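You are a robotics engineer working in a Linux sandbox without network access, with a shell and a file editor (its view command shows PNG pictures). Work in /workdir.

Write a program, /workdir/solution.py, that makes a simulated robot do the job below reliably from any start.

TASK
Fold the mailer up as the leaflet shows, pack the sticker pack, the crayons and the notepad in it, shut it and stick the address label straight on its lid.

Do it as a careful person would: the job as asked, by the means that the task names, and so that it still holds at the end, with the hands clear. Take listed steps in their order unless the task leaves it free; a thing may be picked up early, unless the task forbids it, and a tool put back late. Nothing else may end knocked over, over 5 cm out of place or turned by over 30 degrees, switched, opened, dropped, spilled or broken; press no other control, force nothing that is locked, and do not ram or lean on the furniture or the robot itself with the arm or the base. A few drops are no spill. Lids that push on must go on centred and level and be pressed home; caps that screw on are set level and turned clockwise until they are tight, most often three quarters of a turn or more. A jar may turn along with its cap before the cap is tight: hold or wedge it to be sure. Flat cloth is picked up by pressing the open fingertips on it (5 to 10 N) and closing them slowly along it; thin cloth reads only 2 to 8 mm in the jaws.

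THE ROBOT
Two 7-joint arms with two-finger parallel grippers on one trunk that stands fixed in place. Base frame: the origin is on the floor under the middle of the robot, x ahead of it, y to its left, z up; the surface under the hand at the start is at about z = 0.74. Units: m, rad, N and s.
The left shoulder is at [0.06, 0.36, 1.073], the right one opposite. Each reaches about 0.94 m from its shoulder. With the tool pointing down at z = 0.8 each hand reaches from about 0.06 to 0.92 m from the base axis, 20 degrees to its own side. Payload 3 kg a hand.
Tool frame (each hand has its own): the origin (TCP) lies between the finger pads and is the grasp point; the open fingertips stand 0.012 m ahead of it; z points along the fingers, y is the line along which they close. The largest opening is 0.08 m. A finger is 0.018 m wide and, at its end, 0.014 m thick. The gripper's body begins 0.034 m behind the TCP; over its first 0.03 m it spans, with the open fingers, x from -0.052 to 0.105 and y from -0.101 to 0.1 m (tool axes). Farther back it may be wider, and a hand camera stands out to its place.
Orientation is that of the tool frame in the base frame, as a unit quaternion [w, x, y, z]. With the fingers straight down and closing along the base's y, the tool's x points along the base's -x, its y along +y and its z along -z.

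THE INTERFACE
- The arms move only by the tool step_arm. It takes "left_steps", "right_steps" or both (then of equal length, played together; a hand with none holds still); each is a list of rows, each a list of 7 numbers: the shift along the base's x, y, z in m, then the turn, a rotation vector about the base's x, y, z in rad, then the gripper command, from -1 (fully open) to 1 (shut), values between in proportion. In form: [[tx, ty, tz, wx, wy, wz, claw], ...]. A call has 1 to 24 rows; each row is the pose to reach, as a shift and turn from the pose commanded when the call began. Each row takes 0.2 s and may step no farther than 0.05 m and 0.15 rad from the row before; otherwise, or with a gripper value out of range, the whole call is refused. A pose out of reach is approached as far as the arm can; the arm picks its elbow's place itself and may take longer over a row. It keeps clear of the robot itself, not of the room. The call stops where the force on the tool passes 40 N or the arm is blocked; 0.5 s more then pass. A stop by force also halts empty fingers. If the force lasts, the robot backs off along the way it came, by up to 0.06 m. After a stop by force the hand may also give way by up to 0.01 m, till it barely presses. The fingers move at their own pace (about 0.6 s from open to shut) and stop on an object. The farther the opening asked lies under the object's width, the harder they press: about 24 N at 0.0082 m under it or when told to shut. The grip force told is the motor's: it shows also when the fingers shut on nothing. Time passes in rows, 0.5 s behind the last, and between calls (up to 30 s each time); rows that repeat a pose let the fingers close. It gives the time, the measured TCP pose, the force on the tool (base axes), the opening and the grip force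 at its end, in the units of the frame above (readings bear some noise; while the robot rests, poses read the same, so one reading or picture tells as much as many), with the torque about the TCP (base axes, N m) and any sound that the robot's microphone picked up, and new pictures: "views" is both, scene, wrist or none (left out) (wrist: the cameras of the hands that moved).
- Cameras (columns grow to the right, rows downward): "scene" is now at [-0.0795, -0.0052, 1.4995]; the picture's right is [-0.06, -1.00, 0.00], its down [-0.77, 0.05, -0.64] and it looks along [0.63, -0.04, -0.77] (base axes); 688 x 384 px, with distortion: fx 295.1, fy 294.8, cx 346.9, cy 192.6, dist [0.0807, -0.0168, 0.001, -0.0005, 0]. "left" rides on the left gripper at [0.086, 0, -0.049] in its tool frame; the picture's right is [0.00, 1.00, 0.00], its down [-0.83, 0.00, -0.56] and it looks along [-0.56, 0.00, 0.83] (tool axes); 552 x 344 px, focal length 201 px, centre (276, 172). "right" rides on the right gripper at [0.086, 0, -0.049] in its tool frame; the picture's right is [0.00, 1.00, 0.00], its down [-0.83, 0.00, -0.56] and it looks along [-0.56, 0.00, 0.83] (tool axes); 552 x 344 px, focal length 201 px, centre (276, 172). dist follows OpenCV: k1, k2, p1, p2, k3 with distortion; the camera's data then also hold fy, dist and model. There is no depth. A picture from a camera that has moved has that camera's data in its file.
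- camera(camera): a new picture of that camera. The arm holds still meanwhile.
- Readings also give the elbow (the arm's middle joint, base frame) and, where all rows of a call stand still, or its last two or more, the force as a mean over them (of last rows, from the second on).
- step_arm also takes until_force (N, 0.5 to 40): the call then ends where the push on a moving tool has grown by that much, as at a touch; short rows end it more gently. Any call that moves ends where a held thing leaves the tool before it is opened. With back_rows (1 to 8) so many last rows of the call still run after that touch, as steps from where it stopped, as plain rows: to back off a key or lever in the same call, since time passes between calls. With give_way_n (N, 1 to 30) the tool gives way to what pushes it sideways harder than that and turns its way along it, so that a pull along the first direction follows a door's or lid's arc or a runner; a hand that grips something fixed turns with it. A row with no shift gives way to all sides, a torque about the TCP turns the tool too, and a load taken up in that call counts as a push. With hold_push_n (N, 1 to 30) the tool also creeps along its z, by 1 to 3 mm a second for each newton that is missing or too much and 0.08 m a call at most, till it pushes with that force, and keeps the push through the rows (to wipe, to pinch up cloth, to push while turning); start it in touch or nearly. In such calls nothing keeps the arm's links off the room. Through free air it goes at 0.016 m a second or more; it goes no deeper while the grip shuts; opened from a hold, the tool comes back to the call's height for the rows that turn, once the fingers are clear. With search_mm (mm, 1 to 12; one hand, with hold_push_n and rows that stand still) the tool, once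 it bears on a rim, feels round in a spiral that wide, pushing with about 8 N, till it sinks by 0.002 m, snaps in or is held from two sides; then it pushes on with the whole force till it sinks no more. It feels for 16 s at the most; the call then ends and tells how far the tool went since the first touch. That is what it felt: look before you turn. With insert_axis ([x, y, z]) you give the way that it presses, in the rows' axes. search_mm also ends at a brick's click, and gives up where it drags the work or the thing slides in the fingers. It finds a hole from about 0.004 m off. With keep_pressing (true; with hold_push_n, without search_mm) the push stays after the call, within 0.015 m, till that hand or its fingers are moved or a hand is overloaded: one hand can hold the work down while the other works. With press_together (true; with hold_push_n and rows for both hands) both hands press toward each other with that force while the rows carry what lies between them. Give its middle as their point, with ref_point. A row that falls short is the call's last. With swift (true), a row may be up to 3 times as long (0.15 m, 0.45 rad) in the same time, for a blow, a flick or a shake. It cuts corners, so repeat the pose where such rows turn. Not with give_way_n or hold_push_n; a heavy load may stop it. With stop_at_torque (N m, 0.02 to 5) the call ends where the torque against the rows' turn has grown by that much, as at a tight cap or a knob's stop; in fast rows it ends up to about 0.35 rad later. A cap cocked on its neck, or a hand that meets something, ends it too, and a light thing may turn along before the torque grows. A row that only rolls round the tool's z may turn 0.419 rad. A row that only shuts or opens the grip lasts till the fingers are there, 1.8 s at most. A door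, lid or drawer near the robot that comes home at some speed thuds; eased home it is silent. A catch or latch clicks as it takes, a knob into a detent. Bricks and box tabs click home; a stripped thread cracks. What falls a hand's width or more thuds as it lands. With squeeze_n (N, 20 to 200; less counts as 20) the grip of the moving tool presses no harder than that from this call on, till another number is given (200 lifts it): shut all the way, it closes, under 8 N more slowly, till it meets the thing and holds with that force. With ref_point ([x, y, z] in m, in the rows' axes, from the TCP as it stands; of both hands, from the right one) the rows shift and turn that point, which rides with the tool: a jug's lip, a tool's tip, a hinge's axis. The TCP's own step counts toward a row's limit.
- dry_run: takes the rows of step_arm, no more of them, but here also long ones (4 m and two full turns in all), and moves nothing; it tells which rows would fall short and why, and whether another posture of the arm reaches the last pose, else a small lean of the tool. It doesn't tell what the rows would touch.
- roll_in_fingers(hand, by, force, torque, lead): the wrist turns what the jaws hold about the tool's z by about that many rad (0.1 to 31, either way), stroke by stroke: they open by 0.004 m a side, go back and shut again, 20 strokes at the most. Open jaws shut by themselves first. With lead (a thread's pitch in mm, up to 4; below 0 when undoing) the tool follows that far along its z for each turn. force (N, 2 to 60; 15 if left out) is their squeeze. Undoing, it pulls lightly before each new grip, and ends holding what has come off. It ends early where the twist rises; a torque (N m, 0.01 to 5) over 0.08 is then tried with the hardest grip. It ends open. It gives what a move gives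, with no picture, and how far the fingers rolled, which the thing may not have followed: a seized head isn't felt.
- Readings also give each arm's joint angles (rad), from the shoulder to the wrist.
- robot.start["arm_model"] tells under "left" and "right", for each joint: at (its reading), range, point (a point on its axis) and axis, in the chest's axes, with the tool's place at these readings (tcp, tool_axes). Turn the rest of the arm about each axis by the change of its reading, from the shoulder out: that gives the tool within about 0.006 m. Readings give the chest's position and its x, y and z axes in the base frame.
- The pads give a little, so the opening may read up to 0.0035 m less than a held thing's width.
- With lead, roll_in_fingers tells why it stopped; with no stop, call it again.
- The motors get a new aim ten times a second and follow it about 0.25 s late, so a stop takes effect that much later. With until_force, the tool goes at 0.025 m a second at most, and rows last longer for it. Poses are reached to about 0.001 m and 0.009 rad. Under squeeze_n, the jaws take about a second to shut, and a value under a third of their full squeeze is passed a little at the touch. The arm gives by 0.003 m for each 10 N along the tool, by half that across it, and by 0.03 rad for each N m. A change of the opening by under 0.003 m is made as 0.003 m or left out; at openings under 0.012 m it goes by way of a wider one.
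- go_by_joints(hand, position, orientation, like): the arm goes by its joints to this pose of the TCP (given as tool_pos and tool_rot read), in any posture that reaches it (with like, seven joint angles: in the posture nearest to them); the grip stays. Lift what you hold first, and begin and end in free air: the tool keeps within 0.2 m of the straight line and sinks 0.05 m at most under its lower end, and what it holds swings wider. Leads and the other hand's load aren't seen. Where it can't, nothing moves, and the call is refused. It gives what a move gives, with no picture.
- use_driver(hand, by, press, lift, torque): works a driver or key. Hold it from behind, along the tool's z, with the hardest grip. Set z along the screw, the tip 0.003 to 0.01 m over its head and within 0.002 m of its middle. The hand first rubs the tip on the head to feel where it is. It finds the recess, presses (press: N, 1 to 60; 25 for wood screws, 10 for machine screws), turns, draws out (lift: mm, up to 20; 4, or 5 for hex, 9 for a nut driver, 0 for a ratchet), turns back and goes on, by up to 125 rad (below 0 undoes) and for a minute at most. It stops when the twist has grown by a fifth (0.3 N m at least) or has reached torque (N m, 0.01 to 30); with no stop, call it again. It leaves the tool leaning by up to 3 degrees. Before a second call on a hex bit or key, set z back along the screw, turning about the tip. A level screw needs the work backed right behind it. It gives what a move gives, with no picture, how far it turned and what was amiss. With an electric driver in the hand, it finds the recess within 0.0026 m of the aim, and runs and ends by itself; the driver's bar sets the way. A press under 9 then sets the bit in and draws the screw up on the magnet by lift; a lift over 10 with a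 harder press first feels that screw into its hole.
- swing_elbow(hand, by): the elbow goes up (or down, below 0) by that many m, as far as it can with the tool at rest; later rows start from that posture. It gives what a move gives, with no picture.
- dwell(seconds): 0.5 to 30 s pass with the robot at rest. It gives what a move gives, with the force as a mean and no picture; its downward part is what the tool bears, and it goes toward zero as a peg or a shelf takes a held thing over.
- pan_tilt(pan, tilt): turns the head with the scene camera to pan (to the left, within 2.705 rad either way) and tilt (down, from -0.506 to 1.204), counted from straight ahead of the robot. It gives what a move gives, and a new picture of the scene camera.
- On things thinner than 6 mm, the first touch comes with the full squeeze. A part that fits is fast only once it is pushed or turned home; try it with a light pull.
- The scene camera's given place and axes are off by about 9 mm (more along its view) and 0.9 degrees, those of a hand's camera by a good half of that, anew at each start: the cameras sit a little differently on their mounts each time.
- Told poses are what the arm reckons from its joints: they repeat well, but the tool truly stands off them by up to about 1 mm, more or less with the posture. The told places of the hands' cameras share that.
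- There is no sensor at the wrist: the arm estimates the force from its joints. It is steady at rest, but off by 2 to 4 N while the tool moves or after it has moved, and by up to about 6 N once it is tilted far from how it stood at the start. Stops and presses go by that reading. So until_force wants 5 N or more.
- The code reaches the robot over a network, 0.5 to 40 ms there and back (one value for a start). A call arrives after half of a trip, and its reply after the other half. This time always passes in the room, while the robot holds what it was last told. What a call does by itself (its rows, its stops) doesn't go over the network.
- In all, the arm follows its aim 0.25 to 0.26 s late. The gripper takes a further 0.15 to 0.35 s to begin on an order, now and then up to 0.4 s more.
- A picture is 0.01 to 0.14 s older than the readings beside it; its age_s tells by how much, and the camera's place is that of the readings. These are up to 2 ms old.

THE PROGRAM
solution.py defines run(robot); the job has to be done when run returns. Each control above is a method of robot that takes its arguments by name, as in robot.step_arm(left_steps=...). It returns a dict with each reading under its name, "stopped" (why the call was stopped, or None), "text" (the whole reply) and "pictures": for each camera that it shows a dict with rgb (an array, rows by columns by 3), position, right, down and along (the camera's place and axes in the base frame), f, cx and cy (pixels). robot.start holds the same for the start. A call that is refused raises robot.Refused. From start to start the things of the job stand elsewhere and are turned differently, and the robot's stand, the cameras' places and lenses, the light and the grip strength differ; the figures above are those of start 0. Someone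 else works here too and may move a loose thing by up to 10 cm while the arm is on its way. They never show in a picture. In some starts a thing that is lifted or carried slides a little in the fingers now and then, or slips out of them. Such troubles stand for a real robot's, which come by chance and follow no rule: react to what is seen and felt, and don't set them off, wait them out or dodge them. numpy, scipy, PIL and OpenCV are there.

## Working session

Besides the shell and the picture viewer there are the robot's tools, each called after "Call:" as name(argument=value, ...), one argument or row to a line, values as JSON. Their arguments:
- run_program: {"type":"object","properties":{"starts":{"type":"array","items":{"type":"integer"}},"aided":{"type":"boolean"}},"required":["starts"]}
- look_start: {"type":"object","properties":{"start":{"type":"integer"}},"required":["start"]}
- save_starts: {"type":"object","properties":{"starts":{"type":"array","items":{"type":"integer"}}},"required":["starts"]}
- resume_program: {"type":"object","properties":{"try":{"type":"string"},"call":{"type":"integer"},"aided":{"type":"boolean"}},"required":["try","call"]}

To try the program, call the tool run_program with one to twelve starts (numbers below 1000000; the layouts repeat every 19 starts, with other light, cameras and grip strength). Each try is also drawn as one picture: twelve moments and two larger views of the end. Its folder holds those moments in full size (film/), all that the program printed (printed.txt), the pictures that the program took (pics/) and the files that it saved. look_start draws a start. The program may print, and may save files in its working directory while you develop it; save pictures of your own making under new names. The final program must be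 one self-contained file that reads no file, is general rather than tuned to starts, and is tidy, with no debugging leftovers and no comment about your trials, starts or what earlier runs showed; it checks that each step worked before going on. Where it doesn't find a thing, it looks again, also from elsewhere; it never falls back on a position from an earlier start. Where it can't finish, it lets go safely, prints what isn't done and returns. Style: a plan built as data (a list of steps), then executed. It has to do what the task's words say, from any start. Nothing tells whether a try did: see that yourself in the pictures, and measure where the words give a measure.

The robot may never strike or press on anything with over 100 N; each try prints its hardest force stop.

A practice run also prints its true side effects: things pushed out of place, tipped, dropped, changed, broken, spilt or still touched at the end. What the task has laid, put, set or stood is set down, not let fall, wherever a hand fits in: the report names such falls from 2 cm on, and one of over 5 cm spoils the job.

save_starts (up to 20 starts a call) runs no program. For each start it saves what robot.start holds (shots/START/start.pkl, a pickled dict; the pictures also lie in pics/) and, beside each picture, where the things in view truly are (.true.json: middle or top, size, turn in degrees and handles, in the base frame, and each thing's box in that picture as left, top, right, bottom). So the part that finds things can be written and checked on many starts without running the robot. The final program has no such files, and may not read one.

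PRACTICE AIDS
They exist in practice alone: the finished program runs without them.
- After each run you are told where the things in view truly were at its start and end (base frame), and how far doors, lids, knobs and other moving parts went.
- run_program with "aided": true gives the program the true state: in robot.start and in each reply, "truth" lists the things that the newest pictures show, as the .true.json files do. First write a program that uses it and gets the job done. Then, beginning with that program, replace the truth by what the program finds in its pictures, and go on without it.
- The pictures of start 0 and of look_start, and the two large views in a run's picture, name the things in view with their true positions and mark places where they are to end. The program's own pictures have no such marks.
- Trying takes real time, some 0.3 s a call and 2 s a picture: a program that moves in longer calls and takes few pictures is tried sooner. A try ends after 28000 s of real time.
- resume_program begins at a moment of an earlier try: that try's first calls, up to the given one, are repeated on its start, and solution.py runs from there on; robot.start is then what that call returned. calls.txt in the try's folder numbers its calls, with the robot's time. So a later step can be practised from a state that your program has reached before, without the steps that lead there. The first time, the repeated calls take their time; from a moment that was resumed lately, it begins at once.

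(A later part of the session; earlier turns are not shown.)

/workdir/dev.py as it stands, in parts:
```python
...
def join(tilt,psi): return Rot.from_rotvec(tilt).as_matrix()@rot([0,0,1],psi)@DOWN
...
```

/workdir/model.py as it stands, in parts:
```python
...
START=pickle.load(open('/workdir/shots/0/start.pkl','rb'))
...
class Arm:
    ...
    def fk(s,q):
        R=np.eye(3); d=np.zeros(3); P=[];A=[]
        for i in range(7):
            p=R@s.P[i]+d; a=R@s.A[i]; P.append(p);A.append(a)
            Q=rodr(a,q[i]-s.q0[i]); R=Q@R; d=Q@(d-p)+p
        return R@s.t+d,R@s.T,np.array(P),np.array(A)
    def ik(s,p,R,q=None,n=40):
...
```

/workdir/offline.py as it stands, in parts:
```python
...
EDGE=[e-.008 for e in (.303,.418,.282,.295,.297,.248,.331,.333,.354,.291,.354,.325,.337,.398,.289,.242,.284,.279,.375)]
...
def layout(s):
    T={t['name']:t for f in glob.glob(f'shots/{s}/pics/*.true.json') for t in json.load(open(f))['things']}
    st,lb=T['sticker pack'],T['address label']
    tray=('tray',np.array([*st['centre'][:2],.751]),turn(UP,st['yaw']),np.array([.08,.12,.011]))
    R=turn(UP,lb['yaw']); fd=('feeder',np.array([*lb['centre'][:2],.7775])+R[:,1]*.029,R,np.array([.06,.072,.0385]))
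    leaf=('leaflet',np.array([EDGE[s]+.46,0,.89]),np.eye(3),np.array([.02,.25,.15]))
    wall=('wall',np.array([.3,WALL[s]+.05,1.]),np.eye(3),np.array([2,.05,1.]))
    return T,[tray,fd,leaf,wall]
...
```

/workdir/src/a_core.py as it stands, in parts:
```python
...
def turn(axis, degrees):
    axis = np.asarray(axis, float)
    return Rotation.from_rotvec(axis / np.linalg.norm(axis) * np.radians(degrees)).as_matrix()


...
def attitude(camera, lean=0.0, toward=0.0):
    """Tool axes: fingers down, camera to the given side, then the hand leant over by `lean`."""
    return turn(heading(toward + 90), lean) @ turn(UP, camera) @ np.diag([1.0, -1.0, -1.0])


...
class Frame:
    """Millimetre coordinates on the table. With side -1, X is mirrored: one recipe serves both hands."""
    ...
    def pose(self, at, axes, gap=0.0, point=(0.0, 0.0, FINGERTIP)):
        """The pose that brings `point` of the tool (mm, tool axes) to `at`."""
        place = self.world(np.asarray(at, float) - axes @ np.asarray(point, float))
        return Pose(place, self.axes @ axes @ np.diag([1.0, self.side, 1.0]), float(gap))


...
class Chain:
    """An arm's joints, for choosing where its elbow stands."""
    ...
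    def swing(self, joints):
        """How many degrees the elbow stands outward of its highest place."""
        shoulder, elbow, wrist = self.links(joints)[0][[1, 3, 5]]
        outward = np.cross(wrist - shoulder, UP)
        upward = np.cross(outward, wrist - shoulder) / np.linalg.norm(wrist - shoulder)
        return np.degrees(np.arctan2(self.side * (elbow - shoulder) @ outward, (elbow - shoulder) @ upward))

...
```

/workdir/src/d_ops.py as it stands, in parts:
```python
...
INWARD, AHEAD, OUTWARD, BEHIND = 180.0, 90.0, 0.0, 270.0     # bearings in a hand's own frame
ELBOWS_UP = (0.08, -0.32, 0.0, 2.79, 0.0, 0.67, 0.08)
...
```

View /workdir/tmp/a.png

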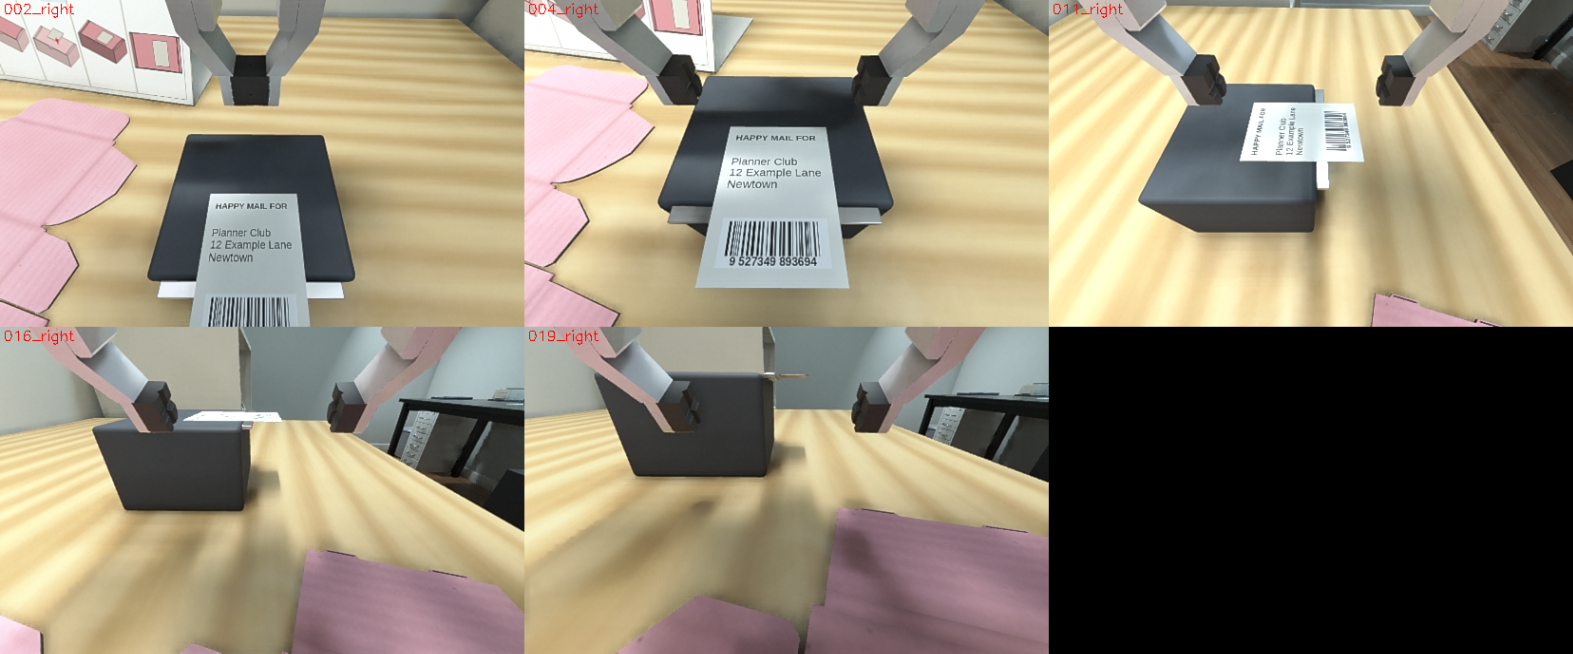

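```bash
cd /workdir && python3 -c "
import cv2,numpy as np
P='runs/047_start0/pics/'
a=cv2.imread(P+'019_right.png')[20:90,220:330]; b=cv2.imread(P+'011_right.png')[80:220,180:360]; c=cv2.imread(P+'016_right.png')[70:140,170:310]
a=cv2.resize(a,None,fx=7,fy=7,interpolation=cv2.INTER_CUBIC); b=cv2.resize(b,None,fx=4,fy=4,interpolation=cv2.INTER_CUBIC); c=cv2.resize(c,None,fx=5,fy=5,interpolation=cv2.INTER_CUBIC)
o=np.zeros((900,1500,3),np.uint8); o[:a.shape[0],:a.shape[1]]=a; o[:b.shape[0],775:775+b.shape[1]]=b; o[520:520+c.shape[0],:c.shape[1]]=c
cv2.imwrite('tmp/a.png',o)
"; python3 - <<'E'
import json,glob
for f in sorted(glob.glob('/workdir/shots/0/pics/*.true.json')):
    for t in json.load(open(f)) if isinstance(json.load(open(f)),list) else json.load(open(f))['things']:
        if 'label' in t['name'] or t['name']=='mailer lid' or t['name']=='mailer': print(f[-22:],t)
E
```

```text
ics/000_left.true.json {'name': 'mailer', 'centre': [0.471, -0.109, 0.741], 'size': [0.196, 0.118, 0.003], 'yaw': -103.0, 'tilt': 0, 'foot_top_z': [0.74, 0.743], 'box': [0, 0, 47, 98]}
ics/000_left.true.json {'name': 'address label', 'centre': [0.531, -0.439, 0.815], 'size': [0.06, 0.085, 0.0], 'yaw': -89.0, 'tilt': 0, 'foot_top_z': [0.815, 0.815]}
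ics/000_left.true.json {'name': 'label feeder', 'centre': [0.572, -0.438, 0.777], 'size': [0.12, 0.118, 0.075], 'yaw': -89.0, 'tilt': 0, 'foot_top_z': [0.74, 0.815]}
cs/000_right.true.json {'name': 'mailer', 'centre': [0.471, -0.109, 0.741], 'size': [0.196, 0.118, 0.003], 'yaw': -103.0, 'tilt': 0, 'foot_top_z': [0.74, 0.743], 'box': [301, 38, 437, 138]}
cs/000_right.true.json {'name': 'address label', 'centre': [0.531, -0.439, 0.815], 'size': [0.06, 0.085, 0.0], 'yaw': -89.0, 'tilt': 0, 'foot_top_z': [0.815, 0.815], 'box': [138, 117, 192, 166]}
cs/000_right.true.json {'name': 'label feeder', 'centre': [0.572, -0.438, 0.777], 'size': [0.12, 0.118, 0.075], 'yaw': -89.0, 'tilt': 0, 'foot_top_z': [0.74, 0.815], 'box': [130, 122, 224, 192]}
cs/000_scene.true.json {'name': 'mailer', 'centre': [0.471, -0.109, 0.741], 'size': [0.196, 0.118, 0.003], 'yaw': -103.0, 'tilt': 0, 'foot_top_z': [0.74, 0.743], 'box': [330, 187, 397, 226]}
cs/000_scene.true.json {'name': 'address label', 'centre': [0.531, -0.439, 0.815], 'size': [0.06, 0.085, 0.0], 'yaw': -89.0, 'tilt': 0, 'foot_top_z': [0.815, 0.815], 'box': [456, 162, 484, 183]}
cs/000_scene.true.json {'name': 'label feeder', 'centre': [0.572, -0.438, 0.777], 'size': [0.12, 0.118, 0.075], 'yaw': -89.0, 'tilt': 0, 'foot_top_z': [0.74, 0.815], 'box': [437, 150, 489, 190]}
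```

View /workdir/tmp/a.png

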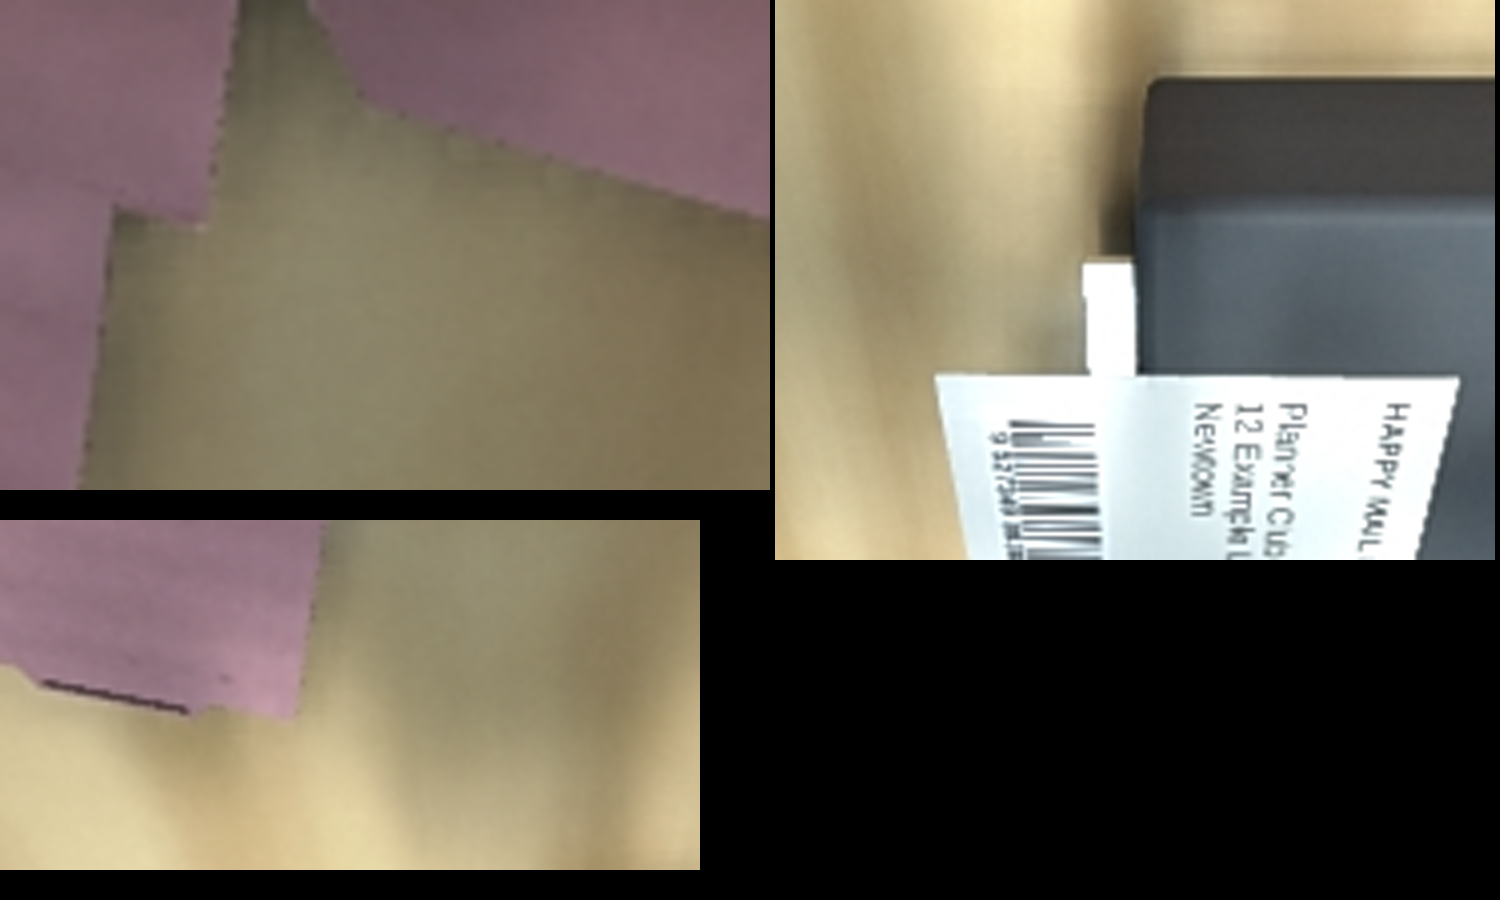

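```bash
cd /workdir && cat offline.py model.py tmp/t.py | head -230; python3 -c "
import pickle;s=pickle.load(open('shots/0/start.pkl','rb'));print(s['arm_model']['right']['range'])"
```

```text
import sys,json,glob; sys.path.insert(0,'/workdir')
import model
exec(''.join(open(f).read() for f in ['src/a_core.py','src/b_model.py']+sorted(glob.glob('src/c_*.py'))+sorted(glob.glob('src/d_*.py'))))
EDGE=[e-.008 for e in (.303,.418,.282,.295,.297,.248,.331,.333,.354,.291,.354,.325,.337,.398,.289,.242,.284,.279,.375)]
WALL=[.72,.82,.78,.77,.71,.64,.72,.69,.65,.73,.69,.68,.66,.86,.75,.64,.68,.66,.71]
def layout(s):
    T={t['name']:t for f in glob.glob(f'shots/{s}/pics/*.true.json') for t in json.load(open(f))['things']}
    st,lb=T['sticker pack'],T['address label']
    tray=('tray',np.array([*st['centre'][:2],.751]),turn(UP,st['yaw']),np.array([.08,.12,.011]))
    R=turn(UP,lb['yaw']); fd=('feeder',np.array([*lb['centre'][:2],.7775])+R[:,1]*.029,R,np.array([.06,.072,.0385]))
    leaf=('leaflet',np.array([EDGE[s]+.46,0,.89]),np.eye(3),np.array([.02,.25,.15]))
    wall=('wall',np.array([.3,WALL[s]+.05,1.]),np.eye(3),np.array([2,.05,1.]))
    return T,[tray,fd,leaf,wall]
def panel_boxes(frame,bends):
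    out=[]; P=fold(bends)
    for n,p in PANELS.items():
        A,b=P[n]; L=[(p.outline.min(0),p.outline.max(0))]; g=np.sign(p.pivot[0])
        if 'wing' in n: L=[((87,165),(136,210)),((87,143),(122,218)),((87,125),(104,226))]
        if 'ear' in n: e=np.sign(p.pivot[1]); L=[((95,62*e),(150,102*e)),((95,62*e),(130,114*e))]
        for lo,hi in L:
            lo,hi=(np.array(v,float)*(g if len(L)>1 else 1,1) for v in (lo,hi))
            out.append(('m '+n,frame.world(A@np.array([*(lo+hi)/2,1.5])+b),frame.axes@A,np.array([*abs(hi-lo)/2,1.5])/1000))
    return out
class Dry(Folder):
    def __init__(s,start):
        s.T,obst=layout(start); s.fake=model.Fake(start,obst); s.fake.edge=EDGE[start]
        Folder.__init__(s,s.fake); s.fake.chains=s.arms.chains; s.edge=EDGE[start]; m=s.T['mailer']; s.mailer=Frame([*m['centre'][:2],.74],m['yaw'])
        s.hide=(); s.fake.extra=lambda:[b for b in panel_boxes(s.mailer,s.bends) if b[0][2:] not in s.hide]
    def note(s,tag,cams=None): s.fake.tag=s.op+'>'+tag
    def locate(s,tag=''): pass
    def do(s,op,*a,**k): s.op=s.fake.tag=op+''.join(' '+x[0] for x in a if isinstance(x,str)); getattr(s,op)(*a,**k)
def swung(pose,deg,h='right'):
    """joints for pose with the elbow swung outward by about deg"""
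    a=model.Arm(h); q,e=a.ik(pose.place,pose.axes,np.array(ELBOWS_UP),100)
    def ang(q):
        P=a.fk(q)[2]; u=P[4]-P[1]; u/=np.linalg.norm(u); up=UP-u*u[2]; up/=np.linalg.norm(up); out=np.cross(u,up)*SIDE[h]
        return np.degrees(np.arctan2((P[3]-P[1])@out,(P[3]-P[1])@up))
    for i in range(400):
        d=deg-ang(q)
        if abs(d)<.5: break
        t,T,P,A=a.fk(q); J=np.vstack([np.cross(A,t-P).T,A.T]); n=np.linalg.svd(J)[2][-1]
        n*=np.sign((ang(q+1e-3*n)-ang(q))*d); q,e=a.ik(pose.place,pose.axes,q+n*min(.05,abs(d)/100),3)
    return q,a.fk(q)[2][3]
"""Offline stand-in for the robot: kinematics and clearances only."""
import numpy as np, pickle
from scipy.spatial.transform import Rotation as Rot
START=pickle.load(open('/workdir/shots/0/start.pkl','rb'))
CH=np.array([0,0,1.073])
def rodr(a,t):
    K=np.array([[0,-a[2],a[1]],[a[2],0,-a[0]],[-a[1],a[0],0]]); return np.eye(3)+np.sin(t)*K+(1-np.cos(t))*K@K
class Arm:
    def __init__(s,h):
        m=START['arm_model'][h]; s.h=h
        s.q0=np.array(m['at']); s.lim=np.array(m['range']); s.P=np.array(m['point'])+CH
        s.A=np.array(m['axis']); s.A/=np.linalg.norm(s.A,axis=1)[:,None]
        s.t=np.array(m['tcp'])+CH; s.T=Rot.from_matrix(np.array(m['tool_axes']).T).as_matrix(); s.q=s.q0.copy()
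    def fk(s,q):
        R=np.eye(3); d=np.zeros(3); P=[];A=[]
        for i in range(7):
            p=R@s.P[i]+d; a=R@s.A[i]; P.append(p);A.append(a)
            Q=rodr(a,q[i]-s.q0[i]); R=Q@R; d=Q@(d-p)+p
        return R@s.t+d,R@s.T,np.array(P),np.array(A)
    def ik(s,p,R,q=None,n=40):
        q=(s.q if q is None else q).copy()
        for it in range(n):
            t,T,P,A=s.fk(q); e=np.r_[p-t,0.3*Rot.from_matrix(R@T.T).as_rotvec()]
            J=np.vstack([np.cross(A,t-P).T,0.3*A.T])
            lo=q-s.lim[:,0]; hi=s.lim[:,1]-q
            push=np.clip(0.25-lo,0,1)-np.clip(0.25-hi,0,1)
            if np.linalg.norm(e)<2e-4 and it>=3: break
            w=np.ones(7)
            for k in range(3):
                Jw=J*w; Ji=Jw.T@np.linalg.inv(Jw@Jw.T+1e-5*np.eye(6))
                dq=w*(Ji@e)+(w*((np.eye(7)-Ji@Jw)@(push*0.4)) if it<6 else 0)
                bad=((q+dq<s.lim[:,0])|(q+dq>s.lim[:,1]))&(w>0)&(np.minimum(lo,hi)<1e-3)
                if not bad.any(): break
                w[bad]=0
            m=np.abs(dq).max()
            q=np.clip(q+dq*min(1,0.25/max(m,1e-9)),s.lim[:,0],s.lim[:,1])
        t,T,P,A=s.fk(q)
        return q,np.linalg.norm(np.r_[p-t,0.3*Rot.from_matrix(R@T.T).as_rotvec()])
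    def capsules(s):
        t,T,P,A=s.fk(s.q); z=T[:,2]; tip=t+0.012*z
        y5=A[5]*(1 if s.h=='right' else -1); w=P[4]; f=A[4]*np.sign(A[4]@(w-P[3]))
        e5=w-0.384*f; j7=tip-0.219*z
        return [('upper',P[0],P[2],.075),('elbow',P[3]-.06*A[3],P[3]+.06*A[3],.062),('fore',e5,w-.22*f,.062),
                ('bar',w-.2*f+.04*y5,w+.09*y5,.04),('cap',w+.07*y5,w,.05),('l6',w,j7,.048),('j7',tip-.19*z,tip-.258*z,.045),('l7',tip-.155*z,tip-.16*z,.05)]
def hand_boxes(w):
    """(name, centre, half) in the tool frame, m"""
    B=[('slab',(0,0,-46),(20,104,12)),('slab',(0,0,-88),(30,104,30)),('box',(-40,0,-73),(12,17,23)),('cam',(97,0,-73),(20,21,22)),('strut',(42,0,-98),(14,6,8)),('strut',(68,0,-86),(14,6,8))]
    for g in (1,-1): B+=[('finger',(0,g*(w/2+7),2),(9,7,10)),('finger',(0,g*(w/2+12),-21),(9,12,13))]
    return [(n,np.array(c)/1000,np.array(h)/1000) for n,c,h in B]
def box_points(c,h):
    g=[np.linspace(-a,a,max(2,int(2*a/0.012)+1)) for a in h]
    P=np.stack(np.meshgrid(*g,indexing='ij'),-1).reshape(-1,3); return c+P[(np.abs(np.abs(P)-h)<1e-9).sum(1)>=1]
_cache={}
def hand_points(w):
    k=int(round(w/4))*4
    if k not in _cache:
        L=[(n,box_points(c,h)) for n,c,h in hand_boxes(k)]
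        _cache[k]=(np.vstack([p for n,p in L]),np.concatenate([[n]*len(p) for n,p in L]))
    return _cache[k]
def sd_box(P,c,h):
    d=np.abs(P-c)-h; return np.linalg.norm(np.maximum(d,0),axis=-1)+np.minimum(d.max(-1),0)
def sd_cap(P,a,b,r):
    u=b-a; t=np.clip((P-a)@u/(u@u),0,1); return np.linalg.norm(P-a-t[:,None]*u,axis=1)-r
class Fake:
    class Refused(Exception): pass
    def __init__(s,start=0,obstacles=()):
        st=pickle.load(open(f'/workdir/shots/{start}/start.pkl','rb')); s.start=st
        s.arm={h:Arm(h) for h in ('left','right')}; s.w={h:80 for h in s.arm}; s.p={};s.R={}
        for h,a in s.arm.items():
            a.q=np.array(st[h+'_joint angles']); s.p[h],s.R[h]=a.fk(a.q)[:2]
        s.obst=list(obstacles)+[('stand',np.array([-.03,0,.64]),np.eye(3),np.array([.2,.6,.1]))]
        s.t=0; s.worst={}; s.tag=''; s.extra=None; s.trace=[]
    def cloud(s,h):
        P,n=hand_points(s.w[h]); P=P@s.R[h].T+s.p[h]; r=np.zeros(len(P)); caps=s.arm[h].capsules()
        C=np.vstack([np.linspace(a,b,6) for _,a,b,_ in caps])
        return np.vstack([P,C]),np.r_[r,np.repeat([c[3] for c in caps],6)],np.r_[n,np.repeat([c[0] for c in caps],6)],caps
    def note(s,kind,v,what):
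        k=(s.tag,kind)
        if k not in s.worst or v<s.worst[k][0]: s.worst[k]=(v,what)
    def check(s,moved):
        C={h:s.cloud(h) for h in s.arm}
        P,r,n,_=C['left']; Q=(P-s.p['right'])@s.R['right']
        for name,d in [(m,sd_box(Q,c,h)) for m,c,h in hand_boxes(s.w['right'])]+[(m,sd_cap(P,a,b,q)) for m,a,b,q in C['right'][3]]:
            i=np.argmin(d-r); s.note('arms',1000*(d-r)[i],f'{n[i]}/{name}')
        for h in moved:
            P,r,n,_=C[h]; body=n!='finger'
            on=P[:,0]>s.edge; z=np.where(on&body,P[:,2]-r-.74,1); i=np.argmin(z); s.note('table',1000*z[i],f'{h[0]} {n[i]}')
            for name,c,R,half in s.obst+(s.extra() if s.extra else []):
                d=sd_box((P-c)@R,0,half)-r
                if name.startswith('m '): d=np.where(body,d,1)
                if name=='stand': d=np.where((n=='upper'),1,d)
                i=np.argmin(d); s.note('mailer' if name.startswith('m ') else 'room',1000*d[i],f'{h[0]} {n[i]}/{name}')
    edge=0.24
    def reply(s):
        r={'stopped':None,'text':'','time':round(s.t,1),'pictures':{}}
        for h in s.arm:
            r[h+'_tool_pos']=s.p[h].copy(); r[h+'_tool_rot']=np.roll(Rot.from_matrix(s.R[h]).as_quat(),1)
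            r[h+'_wrist_force']=np.zeros(3); r[h+'_opening']=s.w[h]/1000; r[h+'_joint angles']=s.arm[h].q.copy(); r[h+'_elbow']=s.arm[h].fk(s.arm[h].q)[2][3]
        return r
    def step_arm(s,left_steps=None,right_steps=None,**k):
        rows={h:r for h,r in (('left',left_steps),('right',right_steps)) if r}; base={h:(s.p[h],s.R[h]) for h in rows}
        for i in range(len(next(iter(rows.values())))):
            change=False
            for h,r in rows.items():
                if i and r[i]==r[i-1]: continue
                change=True
                s.p[h]=base[h][0]+r[i][:3]; s.R[h]=Rot.from_rotvec(r[i][3:6]).as_matrix()@base[h][1]; s.w[h]=(1-r[i][6])*40
                a=s.arm[h]; a.q,e=a.ik(s.p[h],s.R[h]); m=np.minimum(a.q-a.lim[:,0],a.lim[:,1]-a.q)
                s.note('reach',np.degrees(m.min()) if e<1e-3 else -1000*e,f'{h[0]} j{m.argmin()+1}')
            if change: s.check(rows); s.note('elbow',640-1000*s.arm['left'].fk(s.arm['left'].q)[2][3][1],'')
            s.t+=.2
        s.t+=.5; return s.reply()
    def go_by_joints(s,hand,position,orientation,like=None):
        a=s.arm[hand]; p=np.array(position); R=Rot.from_quat(np.roll(orientation,-1)).as_matrix()
        q,e=a.ik(p,R,np.array(like),200); q0=a.q.copy()
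        for t in np.linspace(0,1,8)[1:]:
            a.q=q0+(q-q0)*t; s.p[hand],s.R[hand]=a.fk(a.q)[:2]; s.check([hand])
        s.p[hand],s.R[hand]=p,R; s.t+=3; return s.reply()
    def swing_elbow(s,hand,by):
        a=s.arm[hand]; c=s.chains[hand]
        if abs(c.swing(a.q))>10: a.q=a.ik(s.p[hand],s.R[hand],c.swung(a.q,10*np.sign(c.swing(a.q)),400))[0]
        s.t+=2; s.swings=getattr(s,'swings',0)+1; return s.reply()
    def dwell(s,seconds): s.t+=seconds; return s.reply()
    def report(s,limits=dict(reach=3,arms=15,table=6,room=10,mailer=3,elbow=160),everything=False):
        out=[]
        for tag in dict.fromkeys(k[0] for k in s.worst):
            L=[f'{k[1]} {v[0]:.0f} ({v[1]})' for k,v in s.worst.items() if k[0]==tag and (everything or v[0]<limits[k[1]])]
            if L: out.append(f'{tag}: '+', '.join(L))
        return out
exec(open('offline.py').read())
d=Dry(0); d.mailer=Frame([.467,-.10,.74],-90); d.bends={'front wall':90,'back wall':75,'lid':9}
d.do('park'); d.do('set_elbows',ELBOWS_UP); d.fake.worst={}
try: d.do('take_front_wall','right')
except Trouble: pass
d.hide=tuple(n for n in PANELS if n.startswith('left') and 'wing' not in n)
d.do('raise_side','left'); d.do('square_back_wall','left'); d.do('roll_side','left')
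print('\n'.join(d.fake.report(dict(reach=5,arms=25,table=6,room=10,mailer=8,elbow=160))))
[[-2.86234, 2.86234], [-1.72788, 1.72788], [-2.86234, 2.86234], [0.10472, 3.03687], [-2.86234, 2.86234], [-0.57596, 3.12414], [-3.64774, 2.07694]]
```

```bash
cd /workdir && cat > tmp/t2.py <<'E'
exec(open('offline.py').read())
a=model.Arm('right'); ch=Chain('right',model.START['arm_model']['right'])
rng=np.random.default_rng(0)
def sols(pose):
    out=[]
    for i in range(40):
        q0=np.array(ELBOWS_UP)+rng.normal(0,1,7)*[.8,.5,.8,.3,1.5,.5,1.5]
        q,e=a.ik(pose.place,pose.axes,np.clip(q0,a.lim[:,0],a.lim[:,1]),100)
        m=np.minimum(q-a.lim[:,0],a.lim[:,1]-q).min()
        if e<1e-3 and m>.08: out.append((ch.swing(q),q,a.fk(q)[2][3]))
    out.sort(key=lambda t:t[0]); last=None
    for s,q,el in out:
        if last is None or np.abs(q-last).max()>.6: print('   ',f'{s:.0f}',np.round(q,2),np.round(el,2)); last=q
for cam in (OUTWARD,INWARD):
  for nm,F,at in (('label0',Frame([.531,-.439,.815],-89),(0,-28,0)),('box',Frame([.467,-.10,.74],-90),(0,-28,80))):
    print(cam,nm); sols(F.pose(at,attitude(cam,58,BEHIND)))
for s in range(19):
    T,_=layout(s); l=T['address label']; print(s,l['centre'],l['yaw'],round(EDGE[s],2),T['mailer']['centre'][:2],T['mailer']['yaw'],T['sticker pack']['centre'][:2],T['sticker pack']['yaw'])
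E
python3 tmp/t2.py
```

```text
0.0 label0
0.0 box
    -70 [-0.81 -1.37  2.1   2.4   2.73  0.09 -2.51] [-0.11 -0.08  1.1 ]
    -43 [-1.07 -0.81  1.97  2.5  -2.33  0.27  1.97] [ 0.01 -0.1   1.27]
    -13 [ 1.54  0.35 -0.72  2.6  -2.19  0.66  1.47] [ 0.12 -0.19  1.35]
    -1 [ 0.84  0.25 -0.05  2.63 -2.21  0.83  1.33] [ 0.17 -0.24  1.36]
    14 [-0.01  0.34  0.75  2.66 -2.25  1.02  1.19] [ 0.22 -0.3   1.35]
    28 [ 2.75 -0.54 -2.06  2.68 -2.32  1.2   1.04] [ 0.27 -0.37  1.32]
    62 [-0.73  1.1   1.24  2.75 -2.58  1.57  0.67] [ 0.33 -0.5   1.19]
    67 [ 2.38 -1.18 -1.9   2.75 -2.62  1.61  0.62] [ 0.33 -0.51  1.17]
    68 [-0.76  1.19  1.24  2.75 -2.63  1.62  0.61] [ 0.33 -0.51  1.17]
180.0 label0
180.0 box
    -77 [-0.74 -1.48  2.13  2.45  2.5   0.16  0.99] [-0.13 -0.09  1.06]
    -71 [ 2.33  1.38 -1.04  2.4   2.71  0.1   0.66] [-0.11 -0.08  1.09]
    -55 [-0.98 -1.04  1.96  2.42 -2.61  0.12 -0.71] [-0.04 -0.08  1.21]
    -24 [-1.3  -0.51  2.15  2.57 -2.21  0.51 -1.52] [ 0.08 -0.16  1.33]
    -4 [ 1.08  0.27 -0.29  2.62 -2.2   0.78 -1.77] [ 0.16 -0.23  1.36]
0 [0.531, -0.439, 0.815] -89.0 0.29 [0.471, -0.109] -103.0 [0.639, 0.254] -17.0
1 [0.704, -0.296, 0.815] -95.0 0.41 [0.597, -0.021] -78.0 [0.699, 0.448] 62.0
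2 [0.512, -0.332, 0.815] -104.0 0.27 [0.464, 0.003] -77.0 [0.5, 0.374] 149.0
3 [0.603, -0.288, 0.815] -103.0 0.29 [0.488, -0.034] 25.0 [0.719, 0.373] 128.0
4 [0.511, -0.448, 0.815] -80.0 0.29 [0.489, -0.088] -140.0 [0.639, 0.291] -155.0
5 [0.475, -0.448, 0.815] -114.0 0.24 [0.436, -0.17] -72.0 [0.489, 0.199] -135.0
6 [0.583, -0.407, 0.815] -58.0 0.32 [0.511, 0.018] -114.0 [0.68, 0.324] -148.0
7 [0.579, -0.402, 0.815] -101.0 0.33 [0.511, -0.109] -101.0 [0.568, 0.203] 77.0
8 [0.567, -0.448, 0.815] -118.0 0.35 [0.491, -0.141] -57.0 [0.554, 0.26] 98.0
9 [0.554, -0.387, 0.815] -74.0 0.28 [0.446, -0.116] -67.0 [0.494, 0.363] -124.0
10 [0.578, -0.478, 0.815] -67.0 0.35 [0.515, -0.077] -82.0 [0.506, 0.29] -164.0
11 [0.579, -0.403, 0.815] -104.0 0.32 [0.506, -0.071] -89.0 [0.72, 0.276] -53.0
12 [0.611, -0.443, 0.815] -87.0 0.33 [0.469, -0.167] -54.0 [0.52, 0.249] 95.0
13 [0.622, -0.469, 0.815] -74.0 0.39 [0.581, -0.14] -64.0 [0.621, 0.253] 58.0
14 [0.556, -0.342, 0.815] -84.0 0.28 [0.426, -0.086] -104.0 [0.486, 0.302] 119.0
15 [0.517, -0.452, 0.815] -117.0 0.23 [0.444, -0.212] -99.0 [0.481, 0.242] -113.0
16 [0.54, -0.443, 0.815] -118.0 0.28 [0.455, -0.202] -91.0 [0.441, 0.264] -33.0
17 [0.496, -0.443, 0.815] -83.0 0.27 [0.451, -0.166] -58.0 [0.641, 0.267] 106.0
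18 [0.603, -0.429, 0.815] -111.0 0.37 [0.502, -0.09] -76.0 [0.557, 0.288] 54.0
```

```bash
cd /workdir && cat > tmp/t2.py <<'E'
exec(open('offline.py').read())
from multiprocessing import Pool
a=model.Arm('right'); ch=Chain('right',model.START['arm_model']['right'])
rng=np.random.default_rng(0)
def axes(beta,psi,cam): 
    A=attitude(cam,90-beta,BEHIND); n=np.array([0,np.sin(np.radians(beta)),np.cos(np.radians(beta))])
    return turn(n,psi)@A
def best(pose):
    b=(-1,None,None)
    for i in range(14):
        q0=np.array(ELBOWS_UP)+rng.normal(0,1,7)*[.8,.5,.8,.3,1.5,.5,1.5]*(i>0)
        q,e=a.ik(pose.place,pose.axes,np.clip(q0,a.lim[:,0],a.lim[:,1]),60)
        m=np.minimum(q-a.lim[:,0],a.lim[:,1]-q).min(); s=ch.swing(q)
        if e<1e-3 and -25<s<80 and abs(q[0])<1.8 and m>b[0]: b=(m,s,q)
    return b
L=[layout(s)[0]['address label'] for s in range(19)]
Fs=[(Frame(l['centre'],l['yaw']),(0,-28,0)) for l in L]+[(Frame([.467,-.10,.74],-90),(0,-28,80))]
def job(k):
    r=[best(F.pose(at,axes(*k))) for F,at in Fs]
    return k,r
K=[(b,p,c) for b in (40,50) for p,c in ((0,0),(0,180),(-30,180),(30,0),(30,180),(-30,0),(50,0),(-50,180),(50,180),(-50,0))]
import os; print(os.cpu_count())
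with Pool(4) as P:
  for k,r in P.map(job,K): print(k,' '.join(f'{np.degrees(m):.0f}/{q[4]:.1f}' if m>0 else '--' for m,s,q in r))
E
time python3 tmp/t2.py
```

```text
2
(40, 0, 0) 4/2.8 17/-2.6 16/-2.6 24/-2.4 18/2.5 7/-2.7 27/-2.2 7/-2.7 19/-2.5 10/2.7 17/2.1 5/-2.8 9/-2.7 14/2.3 1/-2.8 14/-2.6 18/-2.6 14/2.6 11/-2.7 26/-2.2
(40, 0, 180) 7/2.7 11/-2.7 13/-2.6 24/-2.4 20/2.5 7/-2.7 37/2.2 1/-2.8 16/-2.6 19/2.5 40/2.1 4/-2.8 13/2.6 34/2.3 0/-2.9 14/-2.6 18/-2.5 15/2.6 9/-2.7 26/-2.2
(40, -30, 180) 22/-2.4 55/-1.8 24/-1.7 41/-1.5 7/-2.7 18/-1.8 -- 32/-2.0 34/-1.6 9/-2.7 -- 34/-1.8 24/-2.4 -- 27/-2.2 26/-1.7 30/-1.7 12/-2.6 38/-1.7 35/-1.6
(40, 30, 0) 25/-1.6 6/2.4 -- 5/2.7 19/-0.3 0/-2.9 32/-0.2 22/2.5 3/2.7 26/-0.8 14/-0.7 8/2.4 27/-0.5 18/-0.7 11/-0.5 5/2.6 4/2.7 21/-1.2 2/2.8 --
(40, 30, 180) 27/1.8 31/2.3 13/2.6 11/2.7 27/1.6 13/2.5 45/1.4 30/2.3 13/2.6 31/1.6 46/1.5 27/2.4 40/1.7 48/1.6 29/2.0 16/2.6 12/2.6 23/1.7 21/2.5 --
(40, -30, 0) 21/-2.4 55/-1.7 24/-1.6 41/-1.6 7/-2.7 18/-1.8 -- 33/-1.9 34/-1.6 11/-2.7 -- 32/-1.9 25/-2.4 3/-2.8 27/-2.2 26/-1.6 30/-1.6 12/-2.6 38/-1.7 35/-1.6
(40, 50, 0) 16/0.6 12/-0.7 12/-2.6 28/2.3 31/0.1 19/-2.5 24/-0.2 14/-1.0 10/-0.4 32/0.2 16/-0.3 20/-0.3 21/-0.2 12/-0.4 2/-2.8 4/1.9 2/-0.9 21/-0.4 19/-0.6 1/2.5
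(40, -50, 180) -- 53/-1.5 34/-1.3 53/-1.5 19/-2.2 28/-1.5 13/-2.6 39/-1.6 45/-1.6 25/-2.1 13/-2.6 41/-1.7 35/-2.2 29/-2.4 30/-1.9 36/-1.4 41/-1.4 18/-2.1 48/-1.4 --
(40, 50, 180) 35/1.6 55/1.8 26/2.1 35/2.1 38/1.4 16/1.9 60/1.1 33/1.8 32/2.0 43/1.5 60/1.1 33/1.8 48/1.5 61/1.2 34/1.5 22/2.0 24/2.1 34/1.5 36/2.0 20/2.5
(40, -50, 0) 25/-1.9 59/-1.4 35/-1.5 53/-1.5 21/-2.1 28/-1.6 13/-2.6 39/-1.6 45/-1.3 25/-2.1 16/-2.6 41/-1.5 37/-1.9 31/-2.3 31/-1.7 36/-1.5 41/-1.5 18/-2.1 48/-1.5 50/-1.2
(50, 0, 0) 22/-2.5 37/-2.2 22/-2.4 35/-2.2 23/-2.4 16/-2.6 17/0.2 13/-2.6 27/-2.4 19/-2.5 12/-0.9 21/-2.5 29/-2.4 41/-2.1 0/-2.9 23/-2.4 25/-2.4 14/2.6 20/-2.5 30/-2.1
(50, 0, 180) 16/2.6 37/-2.2 16/-2.6 30/-2.3 25/2.4 8/-2.7 38/1.9 2/2.8 25/-2.4 26/2.4 37/1.9 1/2.8 21/-2.5 43/2.1 1/2.8 22/-2.5 21/-2.5 21/2.5 22/-2.5 34/-2.3
(50, -30, 180) 24/-2.3 45/-1.5 25/-1.6 42/-1.6 18/-2.6 19/-1.7 -- 34/-1.7 35/-1.5 23/-2.5 3/-2.8 34/-1.5 36/-2.2 13/-2.6 27/-2.1 27/-1.6 31/-1.6 19/-2.5 39/-1.6 --
(50, 30, 0) 23/-1.0 15/2.1 12/2.7 5/-2.8 23/-1.1 20/-2.5 40/-0.0 15/-2.6 3/-2.8 27/-0.7 39/-0.2 23/-2.5 35/-0.7 36/0.4 25/-2.2 14/2.6 16/-2.6 20/-1.0 6/-2.8 1/2.8
(50, 30, 180) 27/1.8 47/2.1 20/2.5 22/2.5 28/1.6 16/2.4 46/1.4 33/2.1 24/2.4 32/1.6 47/1.4 34/2.2 41/1.6 49/1.5 30/1.8 23/2.4 23/2.5 24/1.6 33/2.3 6/2.8
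(50, -30, 0) 28/-2.4 56/-1.6 25/-1.6 42/-1.6 16/-2.5 20/-1.7 9/-2.7 34/-1.7 35/-1.5 22/-2.5 6/-2.8 34/-1.6 36/-2.2 19/-2.5 28/-2.1 27/-1.6 31/-1.6 19/-2.5 39/-1.6 36/-1.5
(50, 50, 0) 23/-0.5 17/1.9 13/-2.6 13/-0.5 33/0.3 19/-1.4 4/1.1 18/-0.9 15/-2.6 30/-0.2 36/0.0 16/-1.2 35/0.5 40/0.2 28/-0.2 20/-2.0 13/-0.6 29/0.4 25/-0.9 7/2.5
(50, -50, 180) 27/-1.7 39/-1.3 36/-1.5 48/-1.1 21/-2.1 29/-1.6 19/-2.5 40/-1.5 46/-1.4 27/-2.0 21/-2.5 41/-1.2 39/-1.8 17/-2.6 32/-1.7 37/-1.6 41/-1.2 19/-2.0 49/-1.4 51/-1.3
(50, 50, 180) 36/1.5 56/1.6 23/1.9 38/2.0 39/1.3 20/1.6 61/1.0 35/1.7 35/1.9 44/1.4 61/1.0 34/1.5 50/1.5 62/1.1 35/1.6 23/1.9 28/1.9 35/1.4 38/1.8 25/2.4
(50, -50, 0) 27/-1.8 59/-1.3 36/-1.6 54/-1.4 22/-2.0 28/-1.4 19/-2.5 40/-1.5 47/-1.4 27/-2.0 22/-2.5 42/-1.4 40/-1.7 38/-2.2 32/-1.6 37/-1.5 42/-1.3 20/-2.0 49/-1.5 51/-1.3
real	0m23.957s
user	0m46.171s
sys	0m0.092s
```

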